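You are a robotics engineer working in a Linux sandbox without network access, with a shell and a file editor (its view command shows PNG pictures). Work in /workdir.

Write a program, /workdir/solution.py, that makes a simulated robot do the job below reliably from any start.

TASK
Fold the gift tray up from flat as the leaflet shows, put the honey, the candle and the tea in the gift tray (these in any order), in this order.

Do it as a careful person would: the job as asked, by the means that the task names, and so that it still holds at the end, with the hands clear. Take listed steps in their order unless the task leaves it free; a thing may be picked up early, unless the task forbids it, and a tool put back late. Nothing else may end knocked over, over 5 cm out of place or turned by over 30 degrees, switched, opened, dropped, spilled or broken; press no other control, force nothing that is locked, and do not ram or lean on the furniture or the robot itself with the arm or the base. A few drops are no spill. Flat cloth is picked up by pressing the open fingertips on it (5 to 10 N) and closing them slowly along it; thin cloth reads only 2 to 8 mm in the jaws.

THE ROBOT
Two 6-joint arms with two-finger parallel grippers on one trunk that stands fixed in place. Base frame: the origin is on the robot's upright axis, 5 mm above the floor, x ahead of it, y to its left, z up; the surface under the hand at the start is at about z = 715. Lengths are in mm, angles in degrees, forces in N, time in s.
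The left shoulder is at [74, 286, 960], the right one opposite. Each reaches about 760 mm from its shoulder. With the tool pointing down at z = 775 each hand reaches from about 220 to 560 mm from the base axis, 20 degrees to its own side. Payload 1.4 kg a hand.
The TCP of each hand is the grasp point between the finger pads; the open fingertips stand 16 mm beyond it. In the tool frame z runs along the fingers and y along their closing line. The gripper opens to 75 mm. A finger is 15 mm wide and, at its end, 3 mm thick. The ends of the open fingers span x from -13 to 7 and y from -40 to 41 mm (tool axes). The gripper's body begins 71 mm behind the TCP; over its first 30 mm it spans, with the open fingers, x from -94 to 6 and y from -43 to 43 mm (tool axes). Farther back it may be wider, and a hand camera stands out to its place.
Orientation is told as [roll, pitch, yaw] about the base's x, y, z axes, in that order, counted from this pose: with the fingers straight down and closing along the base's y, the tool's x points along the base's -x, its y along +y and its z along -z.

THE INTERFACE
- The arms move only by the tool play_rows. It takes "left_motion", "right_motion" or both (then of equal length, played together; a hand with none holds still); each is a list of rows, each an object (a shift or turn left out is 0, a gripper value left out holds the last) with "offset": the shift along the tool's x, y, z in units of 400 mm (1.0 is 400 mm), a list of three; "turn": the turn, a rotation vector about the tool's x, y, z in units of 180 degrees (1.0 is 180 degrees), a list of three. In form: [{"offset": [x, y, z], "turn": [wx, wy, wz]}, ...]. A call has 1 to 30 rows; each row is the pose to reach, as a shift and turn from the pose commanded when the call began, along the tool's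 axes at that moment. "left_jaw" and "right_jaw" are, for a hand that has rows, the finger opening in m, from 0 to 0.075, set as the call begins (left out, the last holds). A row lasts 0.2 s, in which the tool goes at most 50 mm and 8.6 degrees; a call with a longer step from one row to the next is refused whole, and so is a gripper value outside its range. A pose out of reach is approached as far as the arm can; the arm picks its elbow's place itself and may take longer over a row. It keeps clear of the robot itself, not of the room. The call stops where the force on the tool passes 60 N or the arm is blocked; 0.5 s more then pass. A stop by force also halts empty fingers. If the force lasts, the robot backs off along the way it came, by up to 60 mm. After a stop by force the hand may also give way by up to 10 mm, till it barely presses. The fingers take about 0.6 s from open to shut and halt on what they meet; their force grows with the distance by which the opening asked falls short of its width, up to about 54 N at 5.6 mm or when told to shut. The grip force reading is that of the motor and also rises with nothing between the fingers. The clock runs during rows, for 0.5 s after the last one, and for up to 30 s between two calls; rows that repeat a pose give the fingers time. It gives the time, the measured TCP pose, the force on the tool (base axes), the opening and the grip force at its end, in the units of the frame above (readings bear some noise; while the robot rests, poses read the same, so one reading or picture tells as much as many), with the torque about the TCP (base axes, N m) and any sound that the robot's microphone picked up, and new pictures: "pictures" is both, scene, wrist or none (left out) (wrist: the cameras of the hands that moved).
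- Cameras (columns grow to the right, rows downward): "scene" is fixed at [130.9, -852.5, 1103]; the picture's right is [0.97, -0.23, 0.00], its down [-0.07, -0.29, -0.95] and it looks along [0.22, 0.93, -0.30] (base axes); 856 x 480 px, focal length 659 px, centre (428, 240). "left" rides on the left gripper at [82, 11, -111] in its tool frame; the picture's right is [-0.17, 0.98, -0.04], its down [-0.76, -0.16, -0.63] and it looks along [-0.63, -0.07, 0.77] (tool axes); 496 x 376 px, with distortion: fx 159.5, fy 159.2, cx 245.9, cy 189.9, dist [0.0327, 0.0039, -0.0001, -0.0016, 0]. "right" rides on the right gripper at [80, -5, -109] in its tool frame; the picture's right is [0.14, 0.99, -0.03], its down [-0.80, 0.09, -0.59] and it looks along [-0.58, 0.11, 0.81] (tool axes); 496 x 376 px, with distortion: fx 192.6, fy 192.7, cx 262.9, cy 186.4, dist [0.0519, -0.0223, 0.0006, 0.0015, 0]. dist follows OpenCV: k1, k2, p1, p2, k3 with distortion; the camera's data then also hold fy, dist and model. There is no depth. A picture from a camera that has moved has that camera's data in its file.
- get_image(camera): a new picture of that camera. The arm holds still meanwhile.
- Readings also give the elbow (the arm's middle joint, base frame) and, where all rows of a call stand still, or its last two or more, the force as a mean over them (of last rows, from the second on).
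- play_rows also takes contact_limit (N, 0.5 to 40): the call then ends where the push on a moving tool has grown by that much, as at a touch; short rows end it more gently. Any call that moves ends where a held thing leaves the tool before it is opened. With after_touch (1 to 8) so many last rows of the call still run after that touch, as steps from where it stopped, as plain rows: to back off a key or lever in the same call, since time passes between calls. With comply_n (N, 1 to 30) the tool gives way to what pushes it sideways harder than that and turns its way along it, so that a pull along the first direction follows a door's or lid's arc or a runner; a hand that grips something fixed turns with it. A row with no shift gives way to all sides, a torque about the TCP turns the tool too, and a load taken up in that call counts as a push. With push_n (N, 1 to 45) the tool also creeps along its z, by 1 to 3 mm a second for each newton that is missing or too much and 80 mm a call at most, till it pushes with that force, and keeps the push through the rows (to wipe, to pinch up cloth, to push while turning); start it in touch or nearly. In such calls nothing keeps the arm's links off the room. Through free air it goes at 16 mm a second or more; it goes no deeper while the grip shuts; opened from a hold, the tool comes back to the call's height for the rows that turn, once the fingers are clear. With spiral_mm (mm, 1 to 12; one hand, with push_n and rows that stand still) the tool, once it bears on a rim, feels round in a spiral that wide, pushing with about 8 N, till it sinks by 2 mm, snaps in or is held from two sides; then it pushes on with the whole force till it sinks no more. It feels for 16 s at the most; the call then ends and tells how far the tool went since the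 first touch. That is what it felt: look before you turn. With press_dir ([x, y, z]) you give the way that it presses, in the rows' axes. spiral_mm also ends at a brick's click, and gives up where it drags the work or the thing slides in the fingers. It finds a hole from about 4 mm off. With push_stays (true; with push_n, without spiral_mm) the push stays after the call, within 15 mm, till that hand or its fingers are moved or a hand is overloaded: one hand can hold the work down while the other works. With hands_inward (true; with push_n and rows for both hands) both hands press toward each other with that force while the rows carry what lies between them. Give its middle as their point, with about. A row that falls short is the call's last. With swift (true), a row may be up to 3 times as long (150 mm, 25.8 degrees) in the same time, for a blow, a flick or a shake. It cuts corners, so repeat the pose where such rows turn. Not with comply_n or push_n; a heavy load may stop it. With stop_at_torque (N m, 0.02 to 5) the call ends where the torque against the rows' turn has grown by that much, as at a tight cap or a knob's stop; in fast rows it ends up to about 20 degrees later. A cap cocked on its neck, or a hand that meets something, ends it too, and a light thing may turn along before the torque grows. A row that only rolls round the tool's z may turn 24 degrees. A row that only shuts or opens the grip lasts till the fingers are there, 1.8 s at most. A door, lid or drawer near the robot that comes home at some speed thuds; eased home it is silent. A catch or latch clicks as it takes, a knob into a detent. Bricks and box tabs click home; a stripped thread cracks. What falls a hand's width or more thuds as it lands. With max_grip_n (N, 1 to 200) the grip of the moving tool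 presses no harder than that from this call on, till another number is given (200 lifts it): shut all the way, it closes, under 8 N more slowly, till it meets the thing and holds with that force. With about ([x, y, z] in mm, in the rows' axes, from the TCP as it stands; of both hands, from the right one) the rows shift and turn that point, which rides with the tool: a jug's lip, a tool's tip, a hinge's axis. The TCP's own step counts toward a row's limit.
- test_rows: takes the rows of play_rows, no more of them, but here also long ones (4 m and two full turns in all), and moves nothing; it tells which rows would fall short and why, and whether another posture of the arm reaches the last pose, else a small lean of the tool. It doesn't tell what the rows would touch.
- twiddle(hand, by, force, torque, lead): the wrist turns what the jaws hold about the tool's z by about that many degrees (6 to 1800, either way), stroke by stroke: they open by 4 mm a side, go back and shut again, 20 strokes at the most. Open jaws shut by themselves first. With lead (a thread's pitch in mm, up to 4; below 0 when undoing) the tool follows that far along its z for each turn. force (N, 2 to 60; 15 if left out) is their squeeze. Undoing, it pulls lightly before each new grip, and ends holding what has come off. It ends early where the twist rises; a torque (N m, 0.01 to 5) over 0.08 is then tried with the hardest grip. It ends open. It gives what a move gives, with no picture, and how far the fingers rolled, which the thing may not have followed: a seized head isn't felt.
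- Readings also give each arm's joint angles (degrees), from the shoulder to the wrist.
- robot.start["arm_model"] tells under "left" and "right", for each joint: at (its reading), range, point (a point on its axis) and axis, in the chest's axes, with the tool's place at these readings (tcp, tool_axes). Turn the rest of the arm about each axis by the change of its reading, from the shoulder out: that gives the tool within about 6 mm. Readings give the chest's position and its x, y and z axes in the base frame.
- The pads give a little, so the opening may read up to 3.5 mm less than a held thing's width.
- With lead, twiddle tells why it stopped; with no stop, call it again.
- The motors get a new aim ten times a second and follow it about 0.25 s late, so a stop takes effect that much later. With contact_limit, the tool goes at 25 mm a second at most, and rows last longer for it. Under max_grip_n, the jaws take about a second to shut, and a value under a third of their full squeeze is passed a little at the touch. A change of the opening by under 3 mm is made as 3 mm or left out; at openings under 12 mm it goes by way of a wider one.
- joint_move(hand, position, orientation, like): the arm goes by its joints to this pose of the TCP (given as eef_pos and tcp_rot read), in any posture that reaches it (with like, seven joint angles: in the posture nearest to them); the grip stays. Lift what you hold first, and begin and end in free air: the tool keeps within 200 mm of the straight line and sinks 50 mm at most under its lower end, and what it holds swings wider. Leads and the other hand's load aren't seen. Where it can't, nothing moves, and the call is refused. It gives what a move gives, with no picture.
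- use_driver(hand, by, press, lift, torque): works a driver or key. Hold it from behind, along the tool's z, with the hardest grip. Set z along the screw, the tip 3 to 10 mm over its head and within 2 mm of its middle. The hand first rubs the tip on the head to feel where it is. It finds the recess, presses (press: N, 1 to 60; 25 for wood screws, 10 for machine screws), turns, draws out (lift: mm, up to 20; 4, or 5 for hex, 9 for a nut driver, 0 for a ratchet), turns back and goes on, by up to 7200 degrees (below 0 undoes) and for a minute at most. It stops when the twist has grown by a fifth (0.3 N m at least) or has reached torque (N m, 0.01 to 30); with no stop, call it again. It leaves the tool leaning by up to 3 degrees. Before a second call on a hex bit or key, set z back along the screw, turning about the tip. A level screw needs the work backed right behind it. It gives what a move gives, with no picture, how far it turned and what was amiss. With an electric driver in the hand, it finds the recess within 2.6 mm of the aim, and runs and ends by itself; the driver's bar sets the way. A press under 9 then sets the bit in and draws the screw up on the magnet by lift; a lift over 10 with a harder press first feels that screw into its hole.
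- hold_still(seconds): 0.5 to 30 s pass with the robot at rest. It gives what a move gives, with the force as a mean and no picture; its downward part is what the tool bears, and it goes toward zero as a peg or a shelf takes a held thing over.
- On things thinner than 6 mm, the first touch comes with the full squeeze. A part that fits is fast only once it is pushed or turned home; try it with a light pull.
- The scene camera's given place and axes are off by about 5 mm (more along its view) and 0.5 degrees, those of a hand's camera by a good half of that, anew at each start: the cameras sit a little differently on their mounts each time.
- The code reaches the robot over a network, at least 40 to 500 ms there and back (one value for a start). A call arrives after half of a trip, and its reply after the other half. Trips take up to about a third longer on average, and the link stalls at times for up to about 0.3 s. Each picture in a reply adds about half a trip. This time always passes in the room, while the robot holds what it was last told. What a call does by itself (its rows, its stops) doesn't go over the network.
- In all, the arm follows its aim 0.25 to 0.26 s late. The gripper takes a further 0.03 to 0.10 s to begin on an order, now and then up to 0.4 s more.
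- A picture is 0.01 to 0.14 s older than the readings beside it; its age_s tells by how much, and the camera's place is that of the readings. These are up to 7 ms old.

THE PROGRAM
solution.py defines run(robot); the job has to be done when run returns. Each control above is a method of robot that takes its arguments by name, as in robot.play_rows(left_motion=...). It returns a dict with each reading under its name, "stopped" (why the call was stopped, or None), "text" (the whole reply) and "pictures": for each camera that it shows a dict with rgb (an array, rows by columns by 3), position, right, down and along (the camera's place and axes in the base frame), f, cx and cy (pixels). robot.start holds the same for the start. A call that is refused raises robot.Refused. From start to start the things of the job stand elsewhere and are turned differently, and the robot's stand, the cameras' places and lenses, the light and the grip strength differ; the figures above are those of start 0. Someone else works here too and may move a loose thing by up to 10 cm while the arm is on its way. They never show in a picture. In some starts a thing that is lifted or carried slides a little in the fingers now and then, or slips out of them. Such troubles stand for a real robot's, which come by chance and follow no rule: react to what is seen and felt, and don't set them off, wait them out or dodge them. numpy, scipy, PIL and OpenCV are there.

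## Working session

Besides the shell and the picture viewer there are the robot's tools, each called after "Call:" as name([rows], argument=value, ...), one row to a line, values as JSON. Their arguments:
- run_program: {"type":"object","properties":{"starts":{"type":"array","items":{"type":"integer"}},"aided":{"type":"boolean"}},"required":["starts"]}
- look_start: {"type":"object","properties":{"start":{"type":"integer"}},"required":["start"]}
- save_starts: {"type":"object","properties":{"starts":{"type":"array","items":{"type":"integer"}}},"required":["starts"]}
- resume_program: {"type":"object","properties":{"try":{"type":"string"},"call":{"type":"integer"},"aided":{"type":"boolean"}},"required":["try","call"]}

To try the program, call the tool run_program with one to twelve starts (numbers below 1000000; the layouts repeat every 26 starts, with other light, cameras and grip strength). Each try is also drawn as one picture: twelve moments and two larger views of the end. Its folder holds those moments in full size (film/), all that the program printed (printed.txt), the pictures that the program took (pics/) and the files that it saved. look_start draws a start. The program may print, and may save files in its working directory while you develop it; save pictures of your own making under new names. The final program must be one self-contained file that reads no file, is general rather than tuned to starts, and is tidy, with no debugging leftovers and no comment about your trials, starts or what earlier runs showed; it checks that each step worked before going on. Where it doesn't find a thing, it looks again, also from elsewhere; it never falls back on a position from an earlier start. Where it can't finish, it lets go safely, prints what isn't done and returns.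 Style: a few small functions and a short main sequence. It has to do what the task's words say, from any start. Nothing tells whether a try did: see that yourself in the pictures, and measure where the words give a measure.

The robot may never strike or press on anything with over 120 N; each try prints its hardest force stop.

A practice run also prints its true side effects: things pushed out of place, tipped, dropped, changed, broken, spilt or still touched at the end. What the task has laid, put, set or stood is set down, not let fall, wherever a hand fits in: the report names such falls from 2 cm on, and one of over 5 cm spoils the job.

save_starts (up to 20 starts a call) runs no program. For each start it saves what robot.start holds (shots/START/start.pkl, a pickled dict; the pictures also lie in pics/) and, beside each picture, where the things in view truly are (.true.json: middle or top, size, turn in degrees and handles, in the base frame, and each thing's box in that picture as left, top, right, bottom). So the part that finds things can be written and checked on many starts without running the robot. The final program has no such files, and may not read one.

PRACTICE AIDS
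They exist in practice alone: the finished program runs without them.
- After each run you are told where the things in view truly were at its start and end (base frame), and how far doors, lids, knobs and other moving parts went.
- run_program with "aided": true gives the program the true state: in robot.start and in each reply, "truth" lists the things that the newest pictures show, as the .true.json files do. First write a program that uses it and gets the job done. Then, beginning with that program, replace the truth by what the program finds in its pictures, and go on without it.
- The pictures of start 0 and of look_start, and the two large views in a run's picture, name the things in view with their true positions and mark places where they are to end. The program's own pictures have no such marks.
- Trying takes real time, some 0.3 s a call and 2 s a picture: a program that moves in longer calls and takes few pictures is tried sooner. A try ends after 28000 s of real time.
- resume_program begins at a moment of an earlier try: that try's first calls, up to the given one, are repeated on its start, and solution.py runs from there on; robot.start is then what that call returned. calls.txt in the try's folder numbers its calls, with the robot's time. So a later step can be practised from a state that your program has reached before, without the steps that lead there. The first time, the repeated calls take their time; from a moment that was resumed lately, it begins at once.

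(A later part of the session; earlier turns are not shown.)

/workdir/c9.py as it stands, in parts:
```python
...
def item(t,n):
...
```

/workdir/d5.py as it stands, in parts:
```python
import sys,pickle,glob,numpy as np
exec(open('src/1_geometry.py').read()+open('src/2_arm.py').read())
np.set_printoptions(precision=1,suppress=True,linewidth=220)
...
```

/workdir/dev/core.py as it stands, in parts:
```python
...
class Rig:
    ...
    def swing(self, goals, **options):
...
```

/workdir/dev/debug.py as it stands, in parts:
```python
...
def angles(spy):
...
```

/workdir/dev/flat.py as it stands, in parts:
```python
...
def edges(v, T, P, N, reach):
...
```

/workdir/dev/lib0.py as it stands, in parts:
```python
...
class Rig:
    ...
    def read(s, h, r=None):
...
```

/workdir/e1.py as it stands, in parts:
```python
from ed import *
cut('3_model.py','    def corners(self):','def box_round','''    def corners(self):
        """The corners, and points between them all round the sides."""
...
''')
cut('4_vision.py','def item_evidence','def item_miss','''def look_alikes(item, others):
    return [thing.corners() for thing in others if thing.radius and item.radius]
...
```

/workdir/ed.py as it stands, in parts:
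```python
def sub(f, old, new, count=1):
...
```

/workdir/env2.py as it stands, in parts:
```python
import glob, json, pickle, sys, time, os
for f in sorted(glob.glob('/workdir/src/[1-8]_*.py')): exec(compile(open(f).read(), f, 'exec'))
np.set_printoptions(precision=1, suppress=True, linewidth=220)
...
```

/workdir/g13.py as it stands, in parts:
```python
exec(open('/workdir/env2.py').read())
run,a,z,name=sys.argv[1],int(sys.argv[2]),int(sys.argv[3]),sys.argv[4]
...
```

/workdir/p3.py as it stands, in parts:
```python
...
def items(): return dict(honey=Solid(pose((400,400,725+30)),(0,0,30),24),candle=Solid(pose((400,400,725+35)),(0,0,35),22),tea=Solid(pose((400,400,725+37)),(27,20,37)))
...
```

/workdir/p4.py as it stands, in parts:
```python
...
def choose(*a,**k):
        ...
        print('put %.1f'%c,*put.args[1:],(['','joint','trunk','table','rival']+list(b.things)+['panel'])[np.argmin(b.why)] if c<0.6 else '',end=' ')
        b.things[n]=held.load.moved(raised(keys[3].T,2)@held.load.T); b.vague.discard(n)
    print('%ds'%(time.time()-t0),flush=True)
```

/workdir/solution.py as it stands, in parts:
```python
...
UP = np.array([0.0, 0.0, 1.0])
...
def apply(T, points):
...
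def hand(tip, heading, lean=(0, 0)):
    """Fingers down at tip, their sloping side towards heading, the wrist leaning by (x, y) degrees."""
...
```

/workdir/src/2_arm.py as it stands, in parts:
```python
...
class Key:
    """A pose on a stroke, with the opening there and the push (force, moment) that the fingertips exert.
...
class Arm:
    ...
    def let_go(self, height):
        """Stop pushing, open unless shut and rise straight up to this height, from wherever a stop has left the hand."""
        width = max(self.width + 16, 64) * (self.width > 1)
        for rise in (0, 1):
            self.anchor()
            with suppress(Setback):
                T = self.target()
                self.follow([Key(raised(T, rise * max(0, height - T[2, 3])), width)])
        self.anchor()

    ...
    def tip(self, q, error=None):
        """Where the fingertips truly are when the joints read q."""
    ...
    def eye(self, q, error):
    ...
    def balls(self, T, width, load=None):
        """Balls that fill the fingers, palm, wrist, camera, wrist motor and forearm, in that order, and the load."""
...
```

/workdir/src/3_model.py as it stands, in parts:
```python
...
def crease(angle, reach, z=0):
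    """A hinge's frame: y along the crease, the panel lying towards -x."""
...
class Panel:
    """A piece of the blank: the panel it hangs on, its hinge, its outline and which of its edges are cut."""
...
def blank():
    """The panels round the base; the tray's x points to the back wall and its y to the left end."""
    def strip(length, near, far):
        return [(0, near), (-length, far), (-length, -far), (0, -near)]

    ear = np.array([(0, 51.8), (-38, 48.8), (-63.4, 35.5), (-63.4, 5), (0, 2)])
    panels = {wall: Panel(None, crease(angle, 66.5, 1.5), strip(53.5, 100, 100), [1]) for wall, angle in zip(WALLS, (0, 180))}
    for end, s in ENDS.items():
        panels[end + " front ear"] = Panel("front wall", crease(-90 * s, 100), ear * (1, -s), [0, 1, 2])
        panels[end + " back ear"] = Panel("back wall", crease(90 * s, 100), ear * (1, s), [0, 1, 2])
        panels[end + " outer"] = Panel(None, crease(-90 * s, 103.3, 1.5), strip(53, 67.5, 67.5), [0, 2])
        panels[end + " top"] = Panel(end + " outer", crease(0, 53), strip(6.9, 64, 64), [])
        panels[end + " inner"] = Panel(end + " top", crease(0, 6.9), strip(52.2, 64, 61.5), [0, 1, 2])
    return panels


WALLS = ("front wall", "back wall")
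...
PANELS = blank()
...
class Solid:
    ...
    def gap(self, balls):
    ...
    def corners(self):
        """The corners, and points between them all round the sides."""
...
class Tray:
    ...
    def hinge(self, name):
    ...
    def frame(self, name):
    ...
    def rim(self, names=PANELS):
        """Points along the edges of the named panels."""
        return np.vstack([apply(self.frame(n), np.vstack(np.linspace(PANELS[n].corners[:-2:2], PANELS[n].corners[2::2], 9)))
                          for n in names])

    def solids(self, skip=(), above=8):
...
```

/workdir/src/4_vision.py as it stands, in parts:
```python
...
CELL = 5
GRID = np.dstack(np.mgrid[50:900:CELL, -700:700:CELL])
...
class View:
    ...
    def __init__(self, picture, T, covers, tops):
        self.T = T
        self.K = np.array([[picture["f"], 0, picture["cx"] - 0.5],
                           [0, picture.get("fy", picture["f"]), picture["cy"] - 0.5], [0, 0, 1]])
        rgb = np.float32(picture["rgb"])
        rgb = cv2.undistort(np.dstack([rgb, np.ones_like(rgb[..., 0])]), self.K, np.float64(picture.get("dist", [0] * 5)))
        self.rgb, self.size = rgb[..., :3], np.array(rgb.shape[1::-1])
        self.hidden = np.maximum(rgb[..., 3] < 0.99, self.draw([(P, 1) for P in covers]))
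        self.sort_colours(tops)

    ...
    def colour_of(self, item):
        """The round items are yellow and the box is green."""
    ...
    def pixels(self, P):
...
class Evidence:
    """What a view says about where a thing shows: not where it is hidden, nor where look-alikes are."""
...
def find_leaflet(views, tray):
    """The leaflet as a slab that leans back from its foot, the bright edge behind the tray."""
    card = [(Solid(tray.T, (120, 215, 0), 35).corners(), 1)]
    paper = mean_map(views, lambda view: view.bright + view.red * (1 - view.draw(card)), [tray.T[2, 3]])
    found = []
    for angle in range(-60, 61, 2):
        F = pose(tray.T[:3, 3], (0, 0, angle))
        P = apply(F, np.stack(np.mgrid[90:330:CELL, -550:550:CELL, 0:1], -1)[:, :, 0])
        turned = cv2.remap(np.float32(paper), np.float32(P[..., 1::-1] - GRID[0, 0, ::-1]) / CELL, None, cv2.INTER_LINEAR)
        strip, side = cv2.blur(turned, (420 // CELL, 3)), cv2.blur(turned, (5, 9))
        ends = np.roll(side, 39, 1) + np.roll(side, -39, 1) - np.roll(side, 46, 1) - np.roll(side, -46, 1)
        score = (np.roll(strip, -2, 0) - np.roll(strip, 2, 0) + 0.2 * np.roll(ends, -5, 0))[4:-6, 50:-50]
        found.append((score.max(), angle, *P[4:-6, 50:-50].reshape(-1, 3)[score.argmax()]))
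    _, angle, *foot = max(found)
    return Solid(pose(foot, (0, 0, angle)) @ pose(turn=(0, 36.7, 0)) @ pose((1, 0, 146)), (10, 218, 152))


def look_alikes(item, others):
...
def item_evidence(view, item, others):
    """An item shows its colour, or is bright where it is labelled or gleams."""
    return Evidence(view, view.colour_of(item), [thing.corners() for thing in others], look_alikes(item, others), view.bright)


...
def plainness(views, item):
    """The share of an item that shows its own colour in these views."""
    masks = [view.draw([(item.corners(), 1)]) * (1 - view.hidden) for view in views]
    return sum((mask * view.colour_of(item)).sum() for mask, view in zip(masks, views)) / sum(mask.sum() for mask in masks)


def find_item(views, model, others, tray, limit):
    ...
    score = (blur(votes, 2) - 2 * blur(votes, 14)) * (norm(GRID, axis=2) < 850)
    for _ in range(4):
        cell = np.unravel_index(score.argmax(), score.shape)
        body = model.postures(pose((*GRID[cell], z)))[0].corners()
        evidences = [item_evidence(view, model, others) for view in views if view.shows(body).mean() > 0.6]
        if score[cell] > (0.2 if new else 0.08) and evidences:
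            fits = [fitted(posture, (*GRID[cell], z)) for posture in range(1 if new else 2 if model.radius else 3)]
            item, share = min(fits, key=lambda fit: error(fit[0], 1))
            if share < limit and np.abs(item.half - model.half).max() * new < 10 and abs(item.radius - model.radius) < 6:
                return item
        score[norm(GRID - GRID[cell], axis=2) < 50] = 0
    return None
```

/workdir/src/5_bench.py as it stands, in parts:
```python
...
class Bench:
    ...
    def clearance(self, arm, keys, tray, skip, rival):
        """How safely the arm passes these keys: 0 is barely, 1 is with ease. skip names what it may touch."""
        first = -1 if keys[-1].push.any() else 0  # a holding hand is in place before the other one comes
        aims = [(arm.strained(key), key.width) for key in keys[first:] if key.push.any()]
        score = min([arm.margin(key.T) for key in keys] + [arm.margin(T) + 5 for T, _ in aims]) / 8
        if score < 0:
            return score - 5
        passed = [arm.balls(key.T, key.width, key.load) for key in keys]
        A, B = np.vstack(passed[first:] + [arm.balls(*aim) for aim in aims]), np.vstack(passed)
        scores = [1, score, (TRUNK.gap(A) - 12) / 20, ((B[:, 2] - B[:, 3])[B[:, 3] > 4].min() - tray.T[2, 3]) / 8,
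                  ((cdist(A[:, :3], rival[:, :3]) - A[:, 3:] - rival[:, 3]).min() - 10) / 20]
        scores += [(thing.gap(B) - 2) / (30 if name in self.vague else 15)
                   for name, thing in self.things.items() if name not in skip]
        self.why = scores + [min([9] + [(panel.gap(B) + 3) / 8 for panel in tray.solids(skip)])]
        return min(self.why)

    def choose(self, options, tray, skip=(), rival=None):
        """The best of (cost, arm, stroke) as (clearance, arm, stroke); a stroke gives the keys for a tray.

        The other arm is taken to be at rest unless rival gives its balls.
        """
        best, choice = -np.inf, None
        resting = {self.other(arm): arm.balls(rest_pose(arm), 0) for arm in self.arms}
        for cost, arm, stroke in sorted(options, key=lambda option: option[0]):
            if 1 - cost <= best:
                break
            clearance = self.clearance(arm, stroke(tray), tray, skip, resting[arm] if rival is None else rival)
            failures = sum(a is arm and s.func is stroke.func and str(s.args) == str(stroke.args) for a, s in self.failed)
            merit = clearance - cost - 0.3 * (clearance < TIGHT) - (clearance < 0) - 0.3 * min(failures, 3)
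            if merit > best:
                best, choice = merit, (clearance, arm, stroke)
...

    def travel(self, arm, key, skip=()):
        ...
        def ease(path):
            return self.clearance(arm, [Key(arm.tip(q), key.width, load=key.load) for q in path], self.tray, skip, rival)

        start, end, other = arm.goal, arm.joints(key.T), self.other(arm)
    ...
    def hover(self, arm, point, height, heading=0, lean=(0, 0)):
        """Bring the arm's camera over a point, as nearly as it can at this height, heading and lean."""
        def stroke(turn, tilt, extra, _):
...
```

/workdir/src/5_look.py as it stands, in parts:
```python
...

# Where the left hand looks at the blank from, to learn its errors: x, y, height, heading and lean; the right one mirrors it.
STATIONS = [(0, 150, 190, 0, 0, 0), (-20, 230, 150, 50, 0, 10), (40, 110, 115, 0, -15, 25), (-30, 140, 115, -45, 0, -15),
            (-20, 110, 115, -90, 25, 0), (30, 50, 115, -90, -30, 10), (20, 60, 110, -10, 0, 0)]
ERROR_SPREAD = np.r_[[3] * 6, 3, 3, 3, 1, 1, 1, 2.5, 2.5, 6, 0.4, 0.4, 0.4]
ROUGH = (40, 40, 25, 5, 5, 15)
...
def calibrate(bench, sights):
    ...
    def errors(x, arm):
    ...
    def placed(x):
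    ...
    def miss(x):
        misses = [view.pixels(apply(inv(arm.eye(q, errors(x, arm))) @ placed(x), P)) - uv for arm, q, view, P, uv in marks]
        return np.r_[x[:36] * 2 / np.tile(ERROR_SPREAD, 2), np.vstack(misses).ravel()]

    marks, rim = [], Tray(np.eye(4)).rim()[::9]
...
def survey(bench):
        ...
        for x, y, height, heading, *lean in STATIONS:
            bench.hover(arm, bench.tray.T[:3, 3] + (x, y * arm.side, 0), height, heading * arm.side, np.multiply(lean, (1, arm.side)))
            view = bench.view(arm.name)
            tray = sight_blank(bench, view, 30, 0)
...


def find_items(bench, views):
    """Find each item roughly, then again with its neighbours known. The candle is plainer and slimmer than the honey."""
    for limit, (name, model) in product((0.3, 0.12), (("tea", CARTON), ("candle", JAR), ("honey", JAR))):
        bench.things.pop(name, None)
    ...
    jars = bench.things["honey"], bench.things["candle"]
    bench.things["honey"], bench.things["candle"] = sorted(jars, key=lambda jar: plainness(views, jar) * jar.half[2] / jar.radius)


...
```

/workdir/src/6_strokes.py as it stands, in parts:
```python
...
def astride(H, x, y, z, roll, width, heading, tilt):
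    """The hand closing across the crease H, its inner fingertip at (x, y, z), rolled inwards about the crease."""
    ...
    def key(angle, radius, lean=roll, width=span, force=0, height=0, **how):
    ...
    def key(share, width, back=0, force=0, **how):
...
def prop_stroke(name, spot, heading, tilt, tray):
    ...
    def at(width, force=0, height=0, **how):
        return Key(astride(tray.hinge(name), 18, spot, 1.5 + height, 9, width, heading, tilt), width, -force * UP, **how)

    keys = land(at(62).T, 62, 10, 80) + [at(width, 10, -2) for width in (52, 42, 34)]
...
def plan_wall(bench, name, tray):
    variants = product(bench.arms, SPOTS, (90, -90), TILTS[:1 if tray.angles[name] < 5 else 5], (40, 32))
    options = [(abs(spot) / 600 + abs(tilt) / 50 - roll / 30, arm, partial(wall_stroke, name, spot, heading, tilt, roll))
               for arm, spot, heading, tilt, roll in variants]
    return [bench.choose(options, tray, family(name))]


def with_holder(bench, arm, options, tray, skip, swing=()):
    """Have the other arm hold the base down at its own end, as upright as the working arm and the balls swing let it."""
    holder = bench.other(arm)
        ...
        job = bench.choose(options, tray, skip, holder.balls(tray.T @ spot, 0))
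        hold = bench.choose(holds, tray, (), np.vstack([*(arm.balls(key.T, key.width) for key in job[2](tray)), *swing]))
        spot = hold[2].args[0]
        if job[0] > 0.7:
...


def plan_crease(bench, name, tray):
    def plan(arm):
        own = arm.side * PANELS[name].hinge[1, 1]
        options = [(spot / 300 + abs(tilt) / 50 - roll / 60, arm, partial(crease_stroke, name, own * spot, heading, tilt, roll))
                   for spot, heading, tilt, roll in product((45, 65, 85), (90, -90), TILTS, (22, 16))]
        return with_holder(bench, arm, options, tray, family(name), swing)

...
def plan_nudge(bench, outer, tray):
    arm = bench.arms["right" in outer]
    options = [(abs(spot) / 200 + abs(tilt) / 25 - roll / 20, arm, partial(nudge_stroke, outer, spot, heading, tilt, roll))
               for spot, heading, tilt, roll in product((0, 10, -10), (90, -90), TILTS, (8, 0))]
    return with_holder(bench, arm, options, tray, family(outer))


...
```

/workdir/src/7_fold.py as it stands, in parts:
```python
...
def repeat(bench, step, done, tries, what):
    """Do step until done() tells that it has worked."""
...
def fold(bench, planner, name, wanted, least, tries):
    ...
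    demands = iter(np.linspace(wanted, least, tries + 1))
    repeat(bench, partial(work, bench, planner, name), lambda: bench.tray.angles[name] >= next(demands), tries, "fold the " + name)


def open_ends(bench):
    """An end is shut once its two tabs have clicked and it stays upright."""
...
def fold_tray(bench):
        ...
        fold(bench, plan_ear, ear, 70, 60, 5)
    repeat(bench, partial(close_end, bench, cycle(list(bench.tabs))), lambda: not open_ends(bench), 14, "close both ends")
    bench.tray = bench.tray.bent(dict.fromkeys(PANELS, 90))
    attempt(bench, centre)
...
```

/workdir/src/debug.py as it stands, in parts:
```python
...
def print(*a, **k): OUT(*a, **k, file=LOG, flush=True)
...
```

```bash
cd /workdir && sed -i 's/b.things\[n\]=held.load.moved(raised(keys\[3\].T,2)@held.load.T)/b.things[n]=held.load.moved(raised(keys[3].T,2)@held.load.T); b.vague.discard(n)/' p4.py && (timeout 550 python3 p4.py "range(0,13)" > /tmp/p4a.txt 2>&1 & timeout 550 python3 p4.py "range(13,26)" > /tmp/p4b.txt 2>&1; wait); cat /tmp/p4a.txt /tmp/p4b.txt
```

```text
0 (381,25,0) | h l 1.0 0 put 1.0 [-24  56] -60  | c r 1.0 0 put 1.0 [-24 -56] 0  | t r 1.0 0 put 1.0 [24  0] -15  1s
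1 (376,6,0) | c r 0.8 15 put 1.0 [-24  56] -60  | h l 1.0 0 put 1.0 [-24 -56] 45  | t r 0.9 0 put 0.9 [24  0] 0  3s
2 (388,-14,-2) | h l 1.0 0 put 1.0 [-24  56] -45  | c r 1.0 0 put 1.0 [-24 -56] 45  | t r 0.9 0 put 0.9 [24  0] -45  5s
3 (387,2,-1) | h l 1.0 0 put 1.0 [-24  56] -60  | c r 1.0 0 put 1.0 [-24 -56] -75  | t r 1.0 0 put 1.0 [24  0] -45  1s
4 (386,66,-1) | h l 1.0 0 put 1.0 [-24  56] -60  | c r 1.0 0 put 1.0 [-24 -56] -60  | t r 0.7 0 put 0.7 [24  0] -45  3s
5 (394,41,-3) | t r 1.0 -30 put 1.0 [24  0] -30  | c r 1.0 -15 put 1.0 [-24  56] 135  | h l 0.8 0 put 0.8 [-24 -56] -90  14s
6 (401,70,-1) | h l 1.0 0 put 1.0 [-24  56] -45  | c r 1.0 0 put 1.0 [-24 -56] 45  | t r 1.0 -15 put 1.0 [24  0] 0  4s
7 (412,89,6) | c r 1.0 -30 put 1.0 [-24  56] 45  | h l 1.0 0 put 1.0 [-24 -56] 45  | t r 1.0 -30 put 1.0 [24  0] 45  7s
8 (364,68,3) | h l 1.0 30 put 1.0 [-14  56] -90  | c r 1.0 0 put 1.0 [-24 -56] -60  | t r 0.7 0 put 0.7 [24  0] -45  7s
9 (383,17,-3) | h l 1.0 0 put 1.0 [-24  56] -60  | c r 1.0 0 put 1.0 [-24 -56] -60  | t r 1.0 0 put 1.0 [24  0] -15  1s
10 (377,29,-1) | h l 1.0 0 put 1.0 [-24  56] -45  | c r 1.0 0 put 1.0 [-24 -56] -60  | t r 1.0 0 put 1.0 [24  0] 0  1s
11 (381,21,-1) | c r 1.0 15 put 1.0 [-24  56] -60  | h l 1.0 0 put 1.0 [24  0] 0  | t r 1.0 0 put 1.0 [-24 -56] -60  1s
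12 (381,18,-1) | h l 1.0 0 put 1.0 [-24  56] -45  | c r 1.0 0 put 1.0 [-24 -56] 30  | t r 1.0 0 put 1.0 [24  0] 0  1s
13 (378,-60,-3) | h l 1.0 0 put 1.0 [-24  56] -45  | c r 1.0 0 put 1.0 [-24 -56] -75  | t r 1.0 0 put 1.0 [24  0] -45  1s
14 (387,-31,1) | h l 1.0 0 put 1.0 [-24  56] -60  | c r 1.0 0 put 1.0 [-24 -56] -75  | t r 1.0 0 put 1.0 [24  0] 45  1s
15 (379,34,0) | h l 1.0 0 put 1.0 [-24  56] -45  | c r 1.0 0 put 1.0 [-24 -56] 30  | t r 1.0 0 put 1.0 [24  0] 0  1s
16 (382,-23,-1) | h l 1.0 0 put 1.0 [-24  56] -60  | c r 1.0 0 put 1.0 [-24 -56] -60  | t r 1.0 0 put 1.0 [24  0] 0  2s
17 (392,108,0) | c r 0.8 -30 put 1.0 [-24  56] 45  | h l 1.0 0 put 1.0 [-24 -56] 45  | t r 1.0 -30 put 1.0 [24  0] 60  5s
18 (395,-126,-3) | h l 1.0 0 put 1.0 [-14  56] -135  | c r 1.0 0 put 1.0 [-24 -56] -90  | t r 0.9 0 put 0.9 [24  0] 120  5s
19 (385,29,-1) | h l 0.8 30 put 0.9 [-24 -56] 75  | c r 1.0 0 put 1.0 [-24  56] -60  | t r 1.0 0 put 1.0 [24  0] -45  3s
20 (389,-23,3) | h l 1.0 -30 put 1.0 [24  0] -45  | c r 1.0 -15 put 1.0 [-24  56] -60  | t r 1.0 0 put 1.0 [-24 -56] -75  2s
21 (381,-6,3) | t r 1.0 -30 put 1.0 [-24  56] -45  | h l 1.0 0 put 1.0 [24  0] -15  | c r 1.0 0 put 1.0 [-24 -56] 45  1s
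22 (384,-4,-2) | c r 1.0 -30 put 1.0 [-24  56] 135  | h l 1.0 0 put 1.0 [-24 -56] 45  | t r 1.0 0 put 1.0 [24  0] -45  1s
23 (388,-21,-2) | h l 1.0 -15 put 1.0 [24  0] -15  | c r 1.0 0 put 1.0 [-24  56] -60  | t r 1.0 0 put 1.0 [-24 -56] -75  1s
24 (429,-48,-1) | c r 1.0 -50 put 1.0 [-24 -56] 105  | h l 1.0 0 put 1.0 [-24  56] -60  | t r 1.0 0 put 1.0 [24  0] -45  1s
25 (386,-42,-1) | c r 1.0 -15 put 1.0 [-24  56] -60  | h l 1.0 0 put 1.0 [-24 -56] 45  | t r 0.9 0 put 0.9 [24  0] 0  1s
```

```bash
cd /workdir && cp -r src src_bak_2200 && cat > /tmp/e.py <<'EOF'
exec(open('/workdir/ed.py').read())
sub('2_arm.py','"""Stop pushing, open unless shut and rise straight up to this height, from wherever a stop has left the hand."""','"""Stop pushing, open unless shut and rise straight to this height, from wherever a stop has left the hand."""')
sub('3_model.py','''    panels = {wall: Panel(None, crease(angle, 66.5, 1.5), strip(53.5, 100, 100), [1]) for wall, angle in zip(WALLS, (0, 180))}
''','''    panels = {wall: Panel(None, crease(angle, 66.5, 1.5), strip(53.5, 100, 100), [1])
              for wall, angle in zip(WALLS, (0, 180))}
''')
sub('3_model.py','''        return np.vstack([apply(self.frame(n), np.vstack(np.linspace(PANELS[n].corners[:-2:2], PANELS[n].corners[2::2], 9)))
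                          for n in names])
''','''        edges = {n: np.linspace(PANELS[n].corners[:-2:2], PANELS[n].corners[2::2], 9) for n in names}
        return np.vstack([apply(self.frame(n), np.vstack(points)) for n, points in edges.items()])
''')
sub('4_vision.py','''        rgb = np.float32(picture["rgb"])
        rgb = cv2.undistort(np.dstack([rgb, np.ones_like(rgb[..., 0])]), self.K, np.float64(picture.get("dist", [0] * 5)))
''','''        rgb, distortion = np.float32(picture["rgb"]), np.float64(picture.get("dist", [0] * 5))
        rgb = cv2.undistort(np.dstack([rgb, np.ones_like(rgb[..., 0])]), self.K, distortion)
''')
sub('4_vision.py','''        turned = cv2.remap(np.float32(paper), np.float32(P[..., 1::-1] - GRID[0, 0, ::-1]) / CELL, None, cv2.INTER_LINEAR)
''','''        cells = np.float32(P[..., 1::-1] - GRID[0, 0, ::-1]) / CELL
        turned = cv2.remap(np.float32(paper), cells, None, cv2.INTER_LINEAR)
''')
sub('4_vision.py','''    return Evidence(view, view.colour_of(item), [thing.corners() for thing in others], look_alikes(item, others), view.bright)
''','''    bodies = [thing.corners() for thing in others]
    return Evidence(view, view.colour_of(item), bodies, look_alikes(item, others), view.bright)
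''')
sub('4_vision.py','''    return sum((mask * view.colour_of(item)).sum() for mask, view in zip(masks, views)) / sum(mask.sum() for mask in masks)
''','''    coloured = sum((mask * view.colour_of(item)).sum() for mask, view in zip(masks, views))
    return coloured / sum(mask.sum() for mask in masks)
''')
sub('4_vision.py','''            if share < limit and np.abs(item.half - model.half).max() * new < 10 and abs(item.radius - model.radius) < 6:
''','''            sized = np.abs(item.half - model.half).max() * new < 10 and abs(item.radius - model.radius) < 6
            if share < limit and sized:
''')
sub('5_bench.py','''        self.why = scores + [min([9] + [(panel.gap(B) + 3) / 8 for panel in tray.solids(skip)])]
        return min(self.why)
''','''        return min(scores + [(panel.gap(B) + 3) / 8 for panel in tray.solids(skip)])
''')
sub('5_bench.py','''            failures = sum(a is arm and s.func is stroke.func and str(s.args) == str(stroke.args) for a, s in self.failed)
''','''            failures = sum(a is arm and s.func is stroke.func and str(s.args) == str(stroke.args)
                           for a, s in self.failed)
''')
sub('5_bench.py','''            return self.clearance(arm, [Key(arm.tip(q), key.width, load=key.load) for q in path], self.tray, skip, rival)
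''','''            keys = [Key(arm.tip(q), key.width, load=key.load) for q in path]
            return self.clearance(arm, keys, self.tray, skip, rival)
''')
sub('5_look.py','''# Where the left hand looks at the blank from, to learn its errors: x, y, height, heading and lean; the right one mirrors it.
STATIONS = [(0, 150, 190, 0, 0, 0), (-20, 230, 150, 50, 0, 10), (40, 110, 115, 0, -15, 25), (-30, 140, 115, -45, 0, -15),
            (-20, 110, 115, -90, 25, 0), (30, 50, 115, -90, -30, 10), (20, 60, 110, -10, 0, 0)]
''','''# Where the left hand looks at the blank from (x, y, height, heading, lean); the right one mirrors it.
STATIONS = [(0, 150, 190, 0, 0, 0), (-20, 230, 150, 50, 0, 10), (40, 110, 115, 0, -15, 25),
            (-30, 140, 115, -45, 0, -15), (-20, 110, 115, -90, 25, 0), (30, 50, 115, -90, -30, 10),
            (20, 60, 110, -10, 0, 0)]
''')
sub('5_look.py','''        misses = [view.pixels(apply(inv(arm.eye(q, errors(x, arm))) @ placed(x), P)) - uv for arm, q, view, P, uv in marks]
''','''        misses = [view.pixels(apply(inv(arm.eye(q, errors(x, arm))) @ placed(x), P)) - uv
                  for arm, q, view, P, uv in marks]
''')
sub('5_look.py','''            bench.hover(arm, bench.tray.T[:3, 3] + (x, y * arm.side, 0), height, heading * arm.side, np.multiply(lean, (1, arm.side)))
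''','''            spot = bench.tray.T[:3, 3] + (x, y * arm.side, 0)
            bench.hover(arm, spot, height, heading * arm.side, np.multiply(lean, (1, arm.side)))
''')
sub('5_look.py','''    """Find each item roughly, then again with its neighbours known. The candle is plainer and slimmer than the honey."""
''','''    """Find each item roughly, then again with its neighbours known. The candle is the plainer and slimmer jar."""
    def waxiness(jar):
        return plainness(views, jar) * jar.half[2] / jar.radius

''')
sub('5_look.py','sorted(jars, key=lambda jar: plainness(views, jar) * jar.half[2] / jar.radius)','sorted(jars, key=waxiness)')
sub('6_strokes.py','''        return Key(astride(tray.hinge(name), 18, spot, 1.5 + height, 9, width, heading, tilt), width, -force * UP, **how)
''','''        T = astride(tray.hinge(name), 18, spot, 1.5 + height, 9, width, heading, tilt)
        return Key(T, width, -force * UP, **how)
''')
sub('6_strokes.py','''    options = [(abs(spot) / 600 + abs(tilt) / 50 - roll / 30, arm, partial(wall_stroke, name, spot, heading, tilt, roll))
               for arm, spot, heading, tilt, roll in variants]
''','''    options = [(abs(spot) / 600 + abs(tilt) / 50 - roll / 30, arm,
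                partial(wall_stroke, name, spot, heading, tilt, roll)) for arm, spot, heading, tilt, roll in variants]
''')
sub('6_strokes.py','"""Have the other arm hold the base down at its own end, as upright as the working arm and the balls swing let it."""','"""Have the other arm hold the base down at its own end, clear of the working arm and of the balls in swing."""')
sub('6_strokes.py','''        hold = bench.choose(holds, tray, (), np.vstack([*(arm.balls(key.T, key.width) for key in job[2](tray)), *swing]))
''','''        swept = [arm.balls(key.T, key.width) for key in job[2](tray)]
        hold = bench.choose(holds, tray, (), np.vstack([*swept, *swing]))
''')
sub('6_strokes.py','''        options = [(spot / 300 + abs(tilt) / 50 - roll / 60, arm, partial(crease_stroke, name, own * spot, heading, tilt, roll))
''','''        options = [(spot / 300 + abs(tilt) / 50 - roll / 60, arm,
                    partial(crease_stroke, name, own * spot, heading, tilt, roll))
''')
sub('6_strokes.py','''    options = [(abs(spot) / 200 + abs(tilt) / 25 - roll / 20, arm, partial(nudge_stroke, outer, spot, heading, tilt, roll))
''','''    options = [(abs(spot) / 200 + abs(tilt) / 25 - roll / 20, arm,
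                partial(nudge_stroke, outer, spot, heading, tilt, roll))
''')
sub('7_fold.py','''    repeat(bench, partial(work, bench, planner, name), lambda: bench.tray.angles[name] >= next(demands), tries, "fold the " + name)
''','''    repeat(bench, partial(work, bench, planner, name), lambda: bench.tray.angles[name] >= next(demands), tries,
           "fold the " + name)
''')
sub('7_fold.py','''    repeat(bench, partial(close_end, bench, cycle(list(bench.tabs))), lambda: not open_ends(bench), 14, "close both ends")
''','''    turns = cycle(list(bench.tabs))
    repeat(bench, partial(close_end, bench, turns), lambda: not open_ends(bench), 14, "close both ends")
''')
EOF
python3 /tmp/e.py && sh mk.sh final && awk 'length>120{print FILENAME":"FNR": "length}' solution.py; python3 - <<'EOF'
import re
s=open('/workdir/env2.py').read()
s=s.replace("exec(compile(open(f).read(), f, 'exec'))","exec(compile(open(f).read().replace('return min(scores + [(panel.gap(B) + 3) / 8 for panel in tray.solids(skip)])','self.why = scores + [min([9] + [(panel.gap(B) + 3) / 8 for panel in tray.solids(skip)])]; return min(self.why)'), f, 'exec'))")
open('/workdir/env2.py','w').write(s)
import ast,sys
src=open('/workdir/solution.py').read(); t=ast.parse(src)
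names=[n.name for n in ast.walk(t) if isinstance(n,(ast.FunctionDef,ast.ClassDef))]+[x.id for n in t.body if isinstance(n,ast.Assign) for tt in n.targets for x in ast.walk(tt) if isinstance(x,ast.Name)]
for n in names:
    if len(re.findall(r'\b'+n+r'\b',src))<2: print('unused',n)
EOF
grep -n "picture=None\|picture or" solution.py; python3 p4.py "range(0,2)"; sh mk.sh 0
```

```text
unused run
840:    def view(self, camera, picture=None, near=None, load=None):
842:        picture = picture or self.robot.get_image(camera=camera)["pictures"][camera]
0 (381,25,0) | h l 1.0 0 put 1.0 [-24  56] -60  | c r 1.0 0 put 1.0 [-24 -56] 0  | t r 1.0 0 put 1.0 [24  0] -15  1s
1 (376,6,0) | c r 0.8 15 put 1.0 [-24  56] -60  | h l 1.0 0 put 1.0 [-24 -56] 45  | t r 0.9 0 put 0.9 [24  0] 0  3s
```

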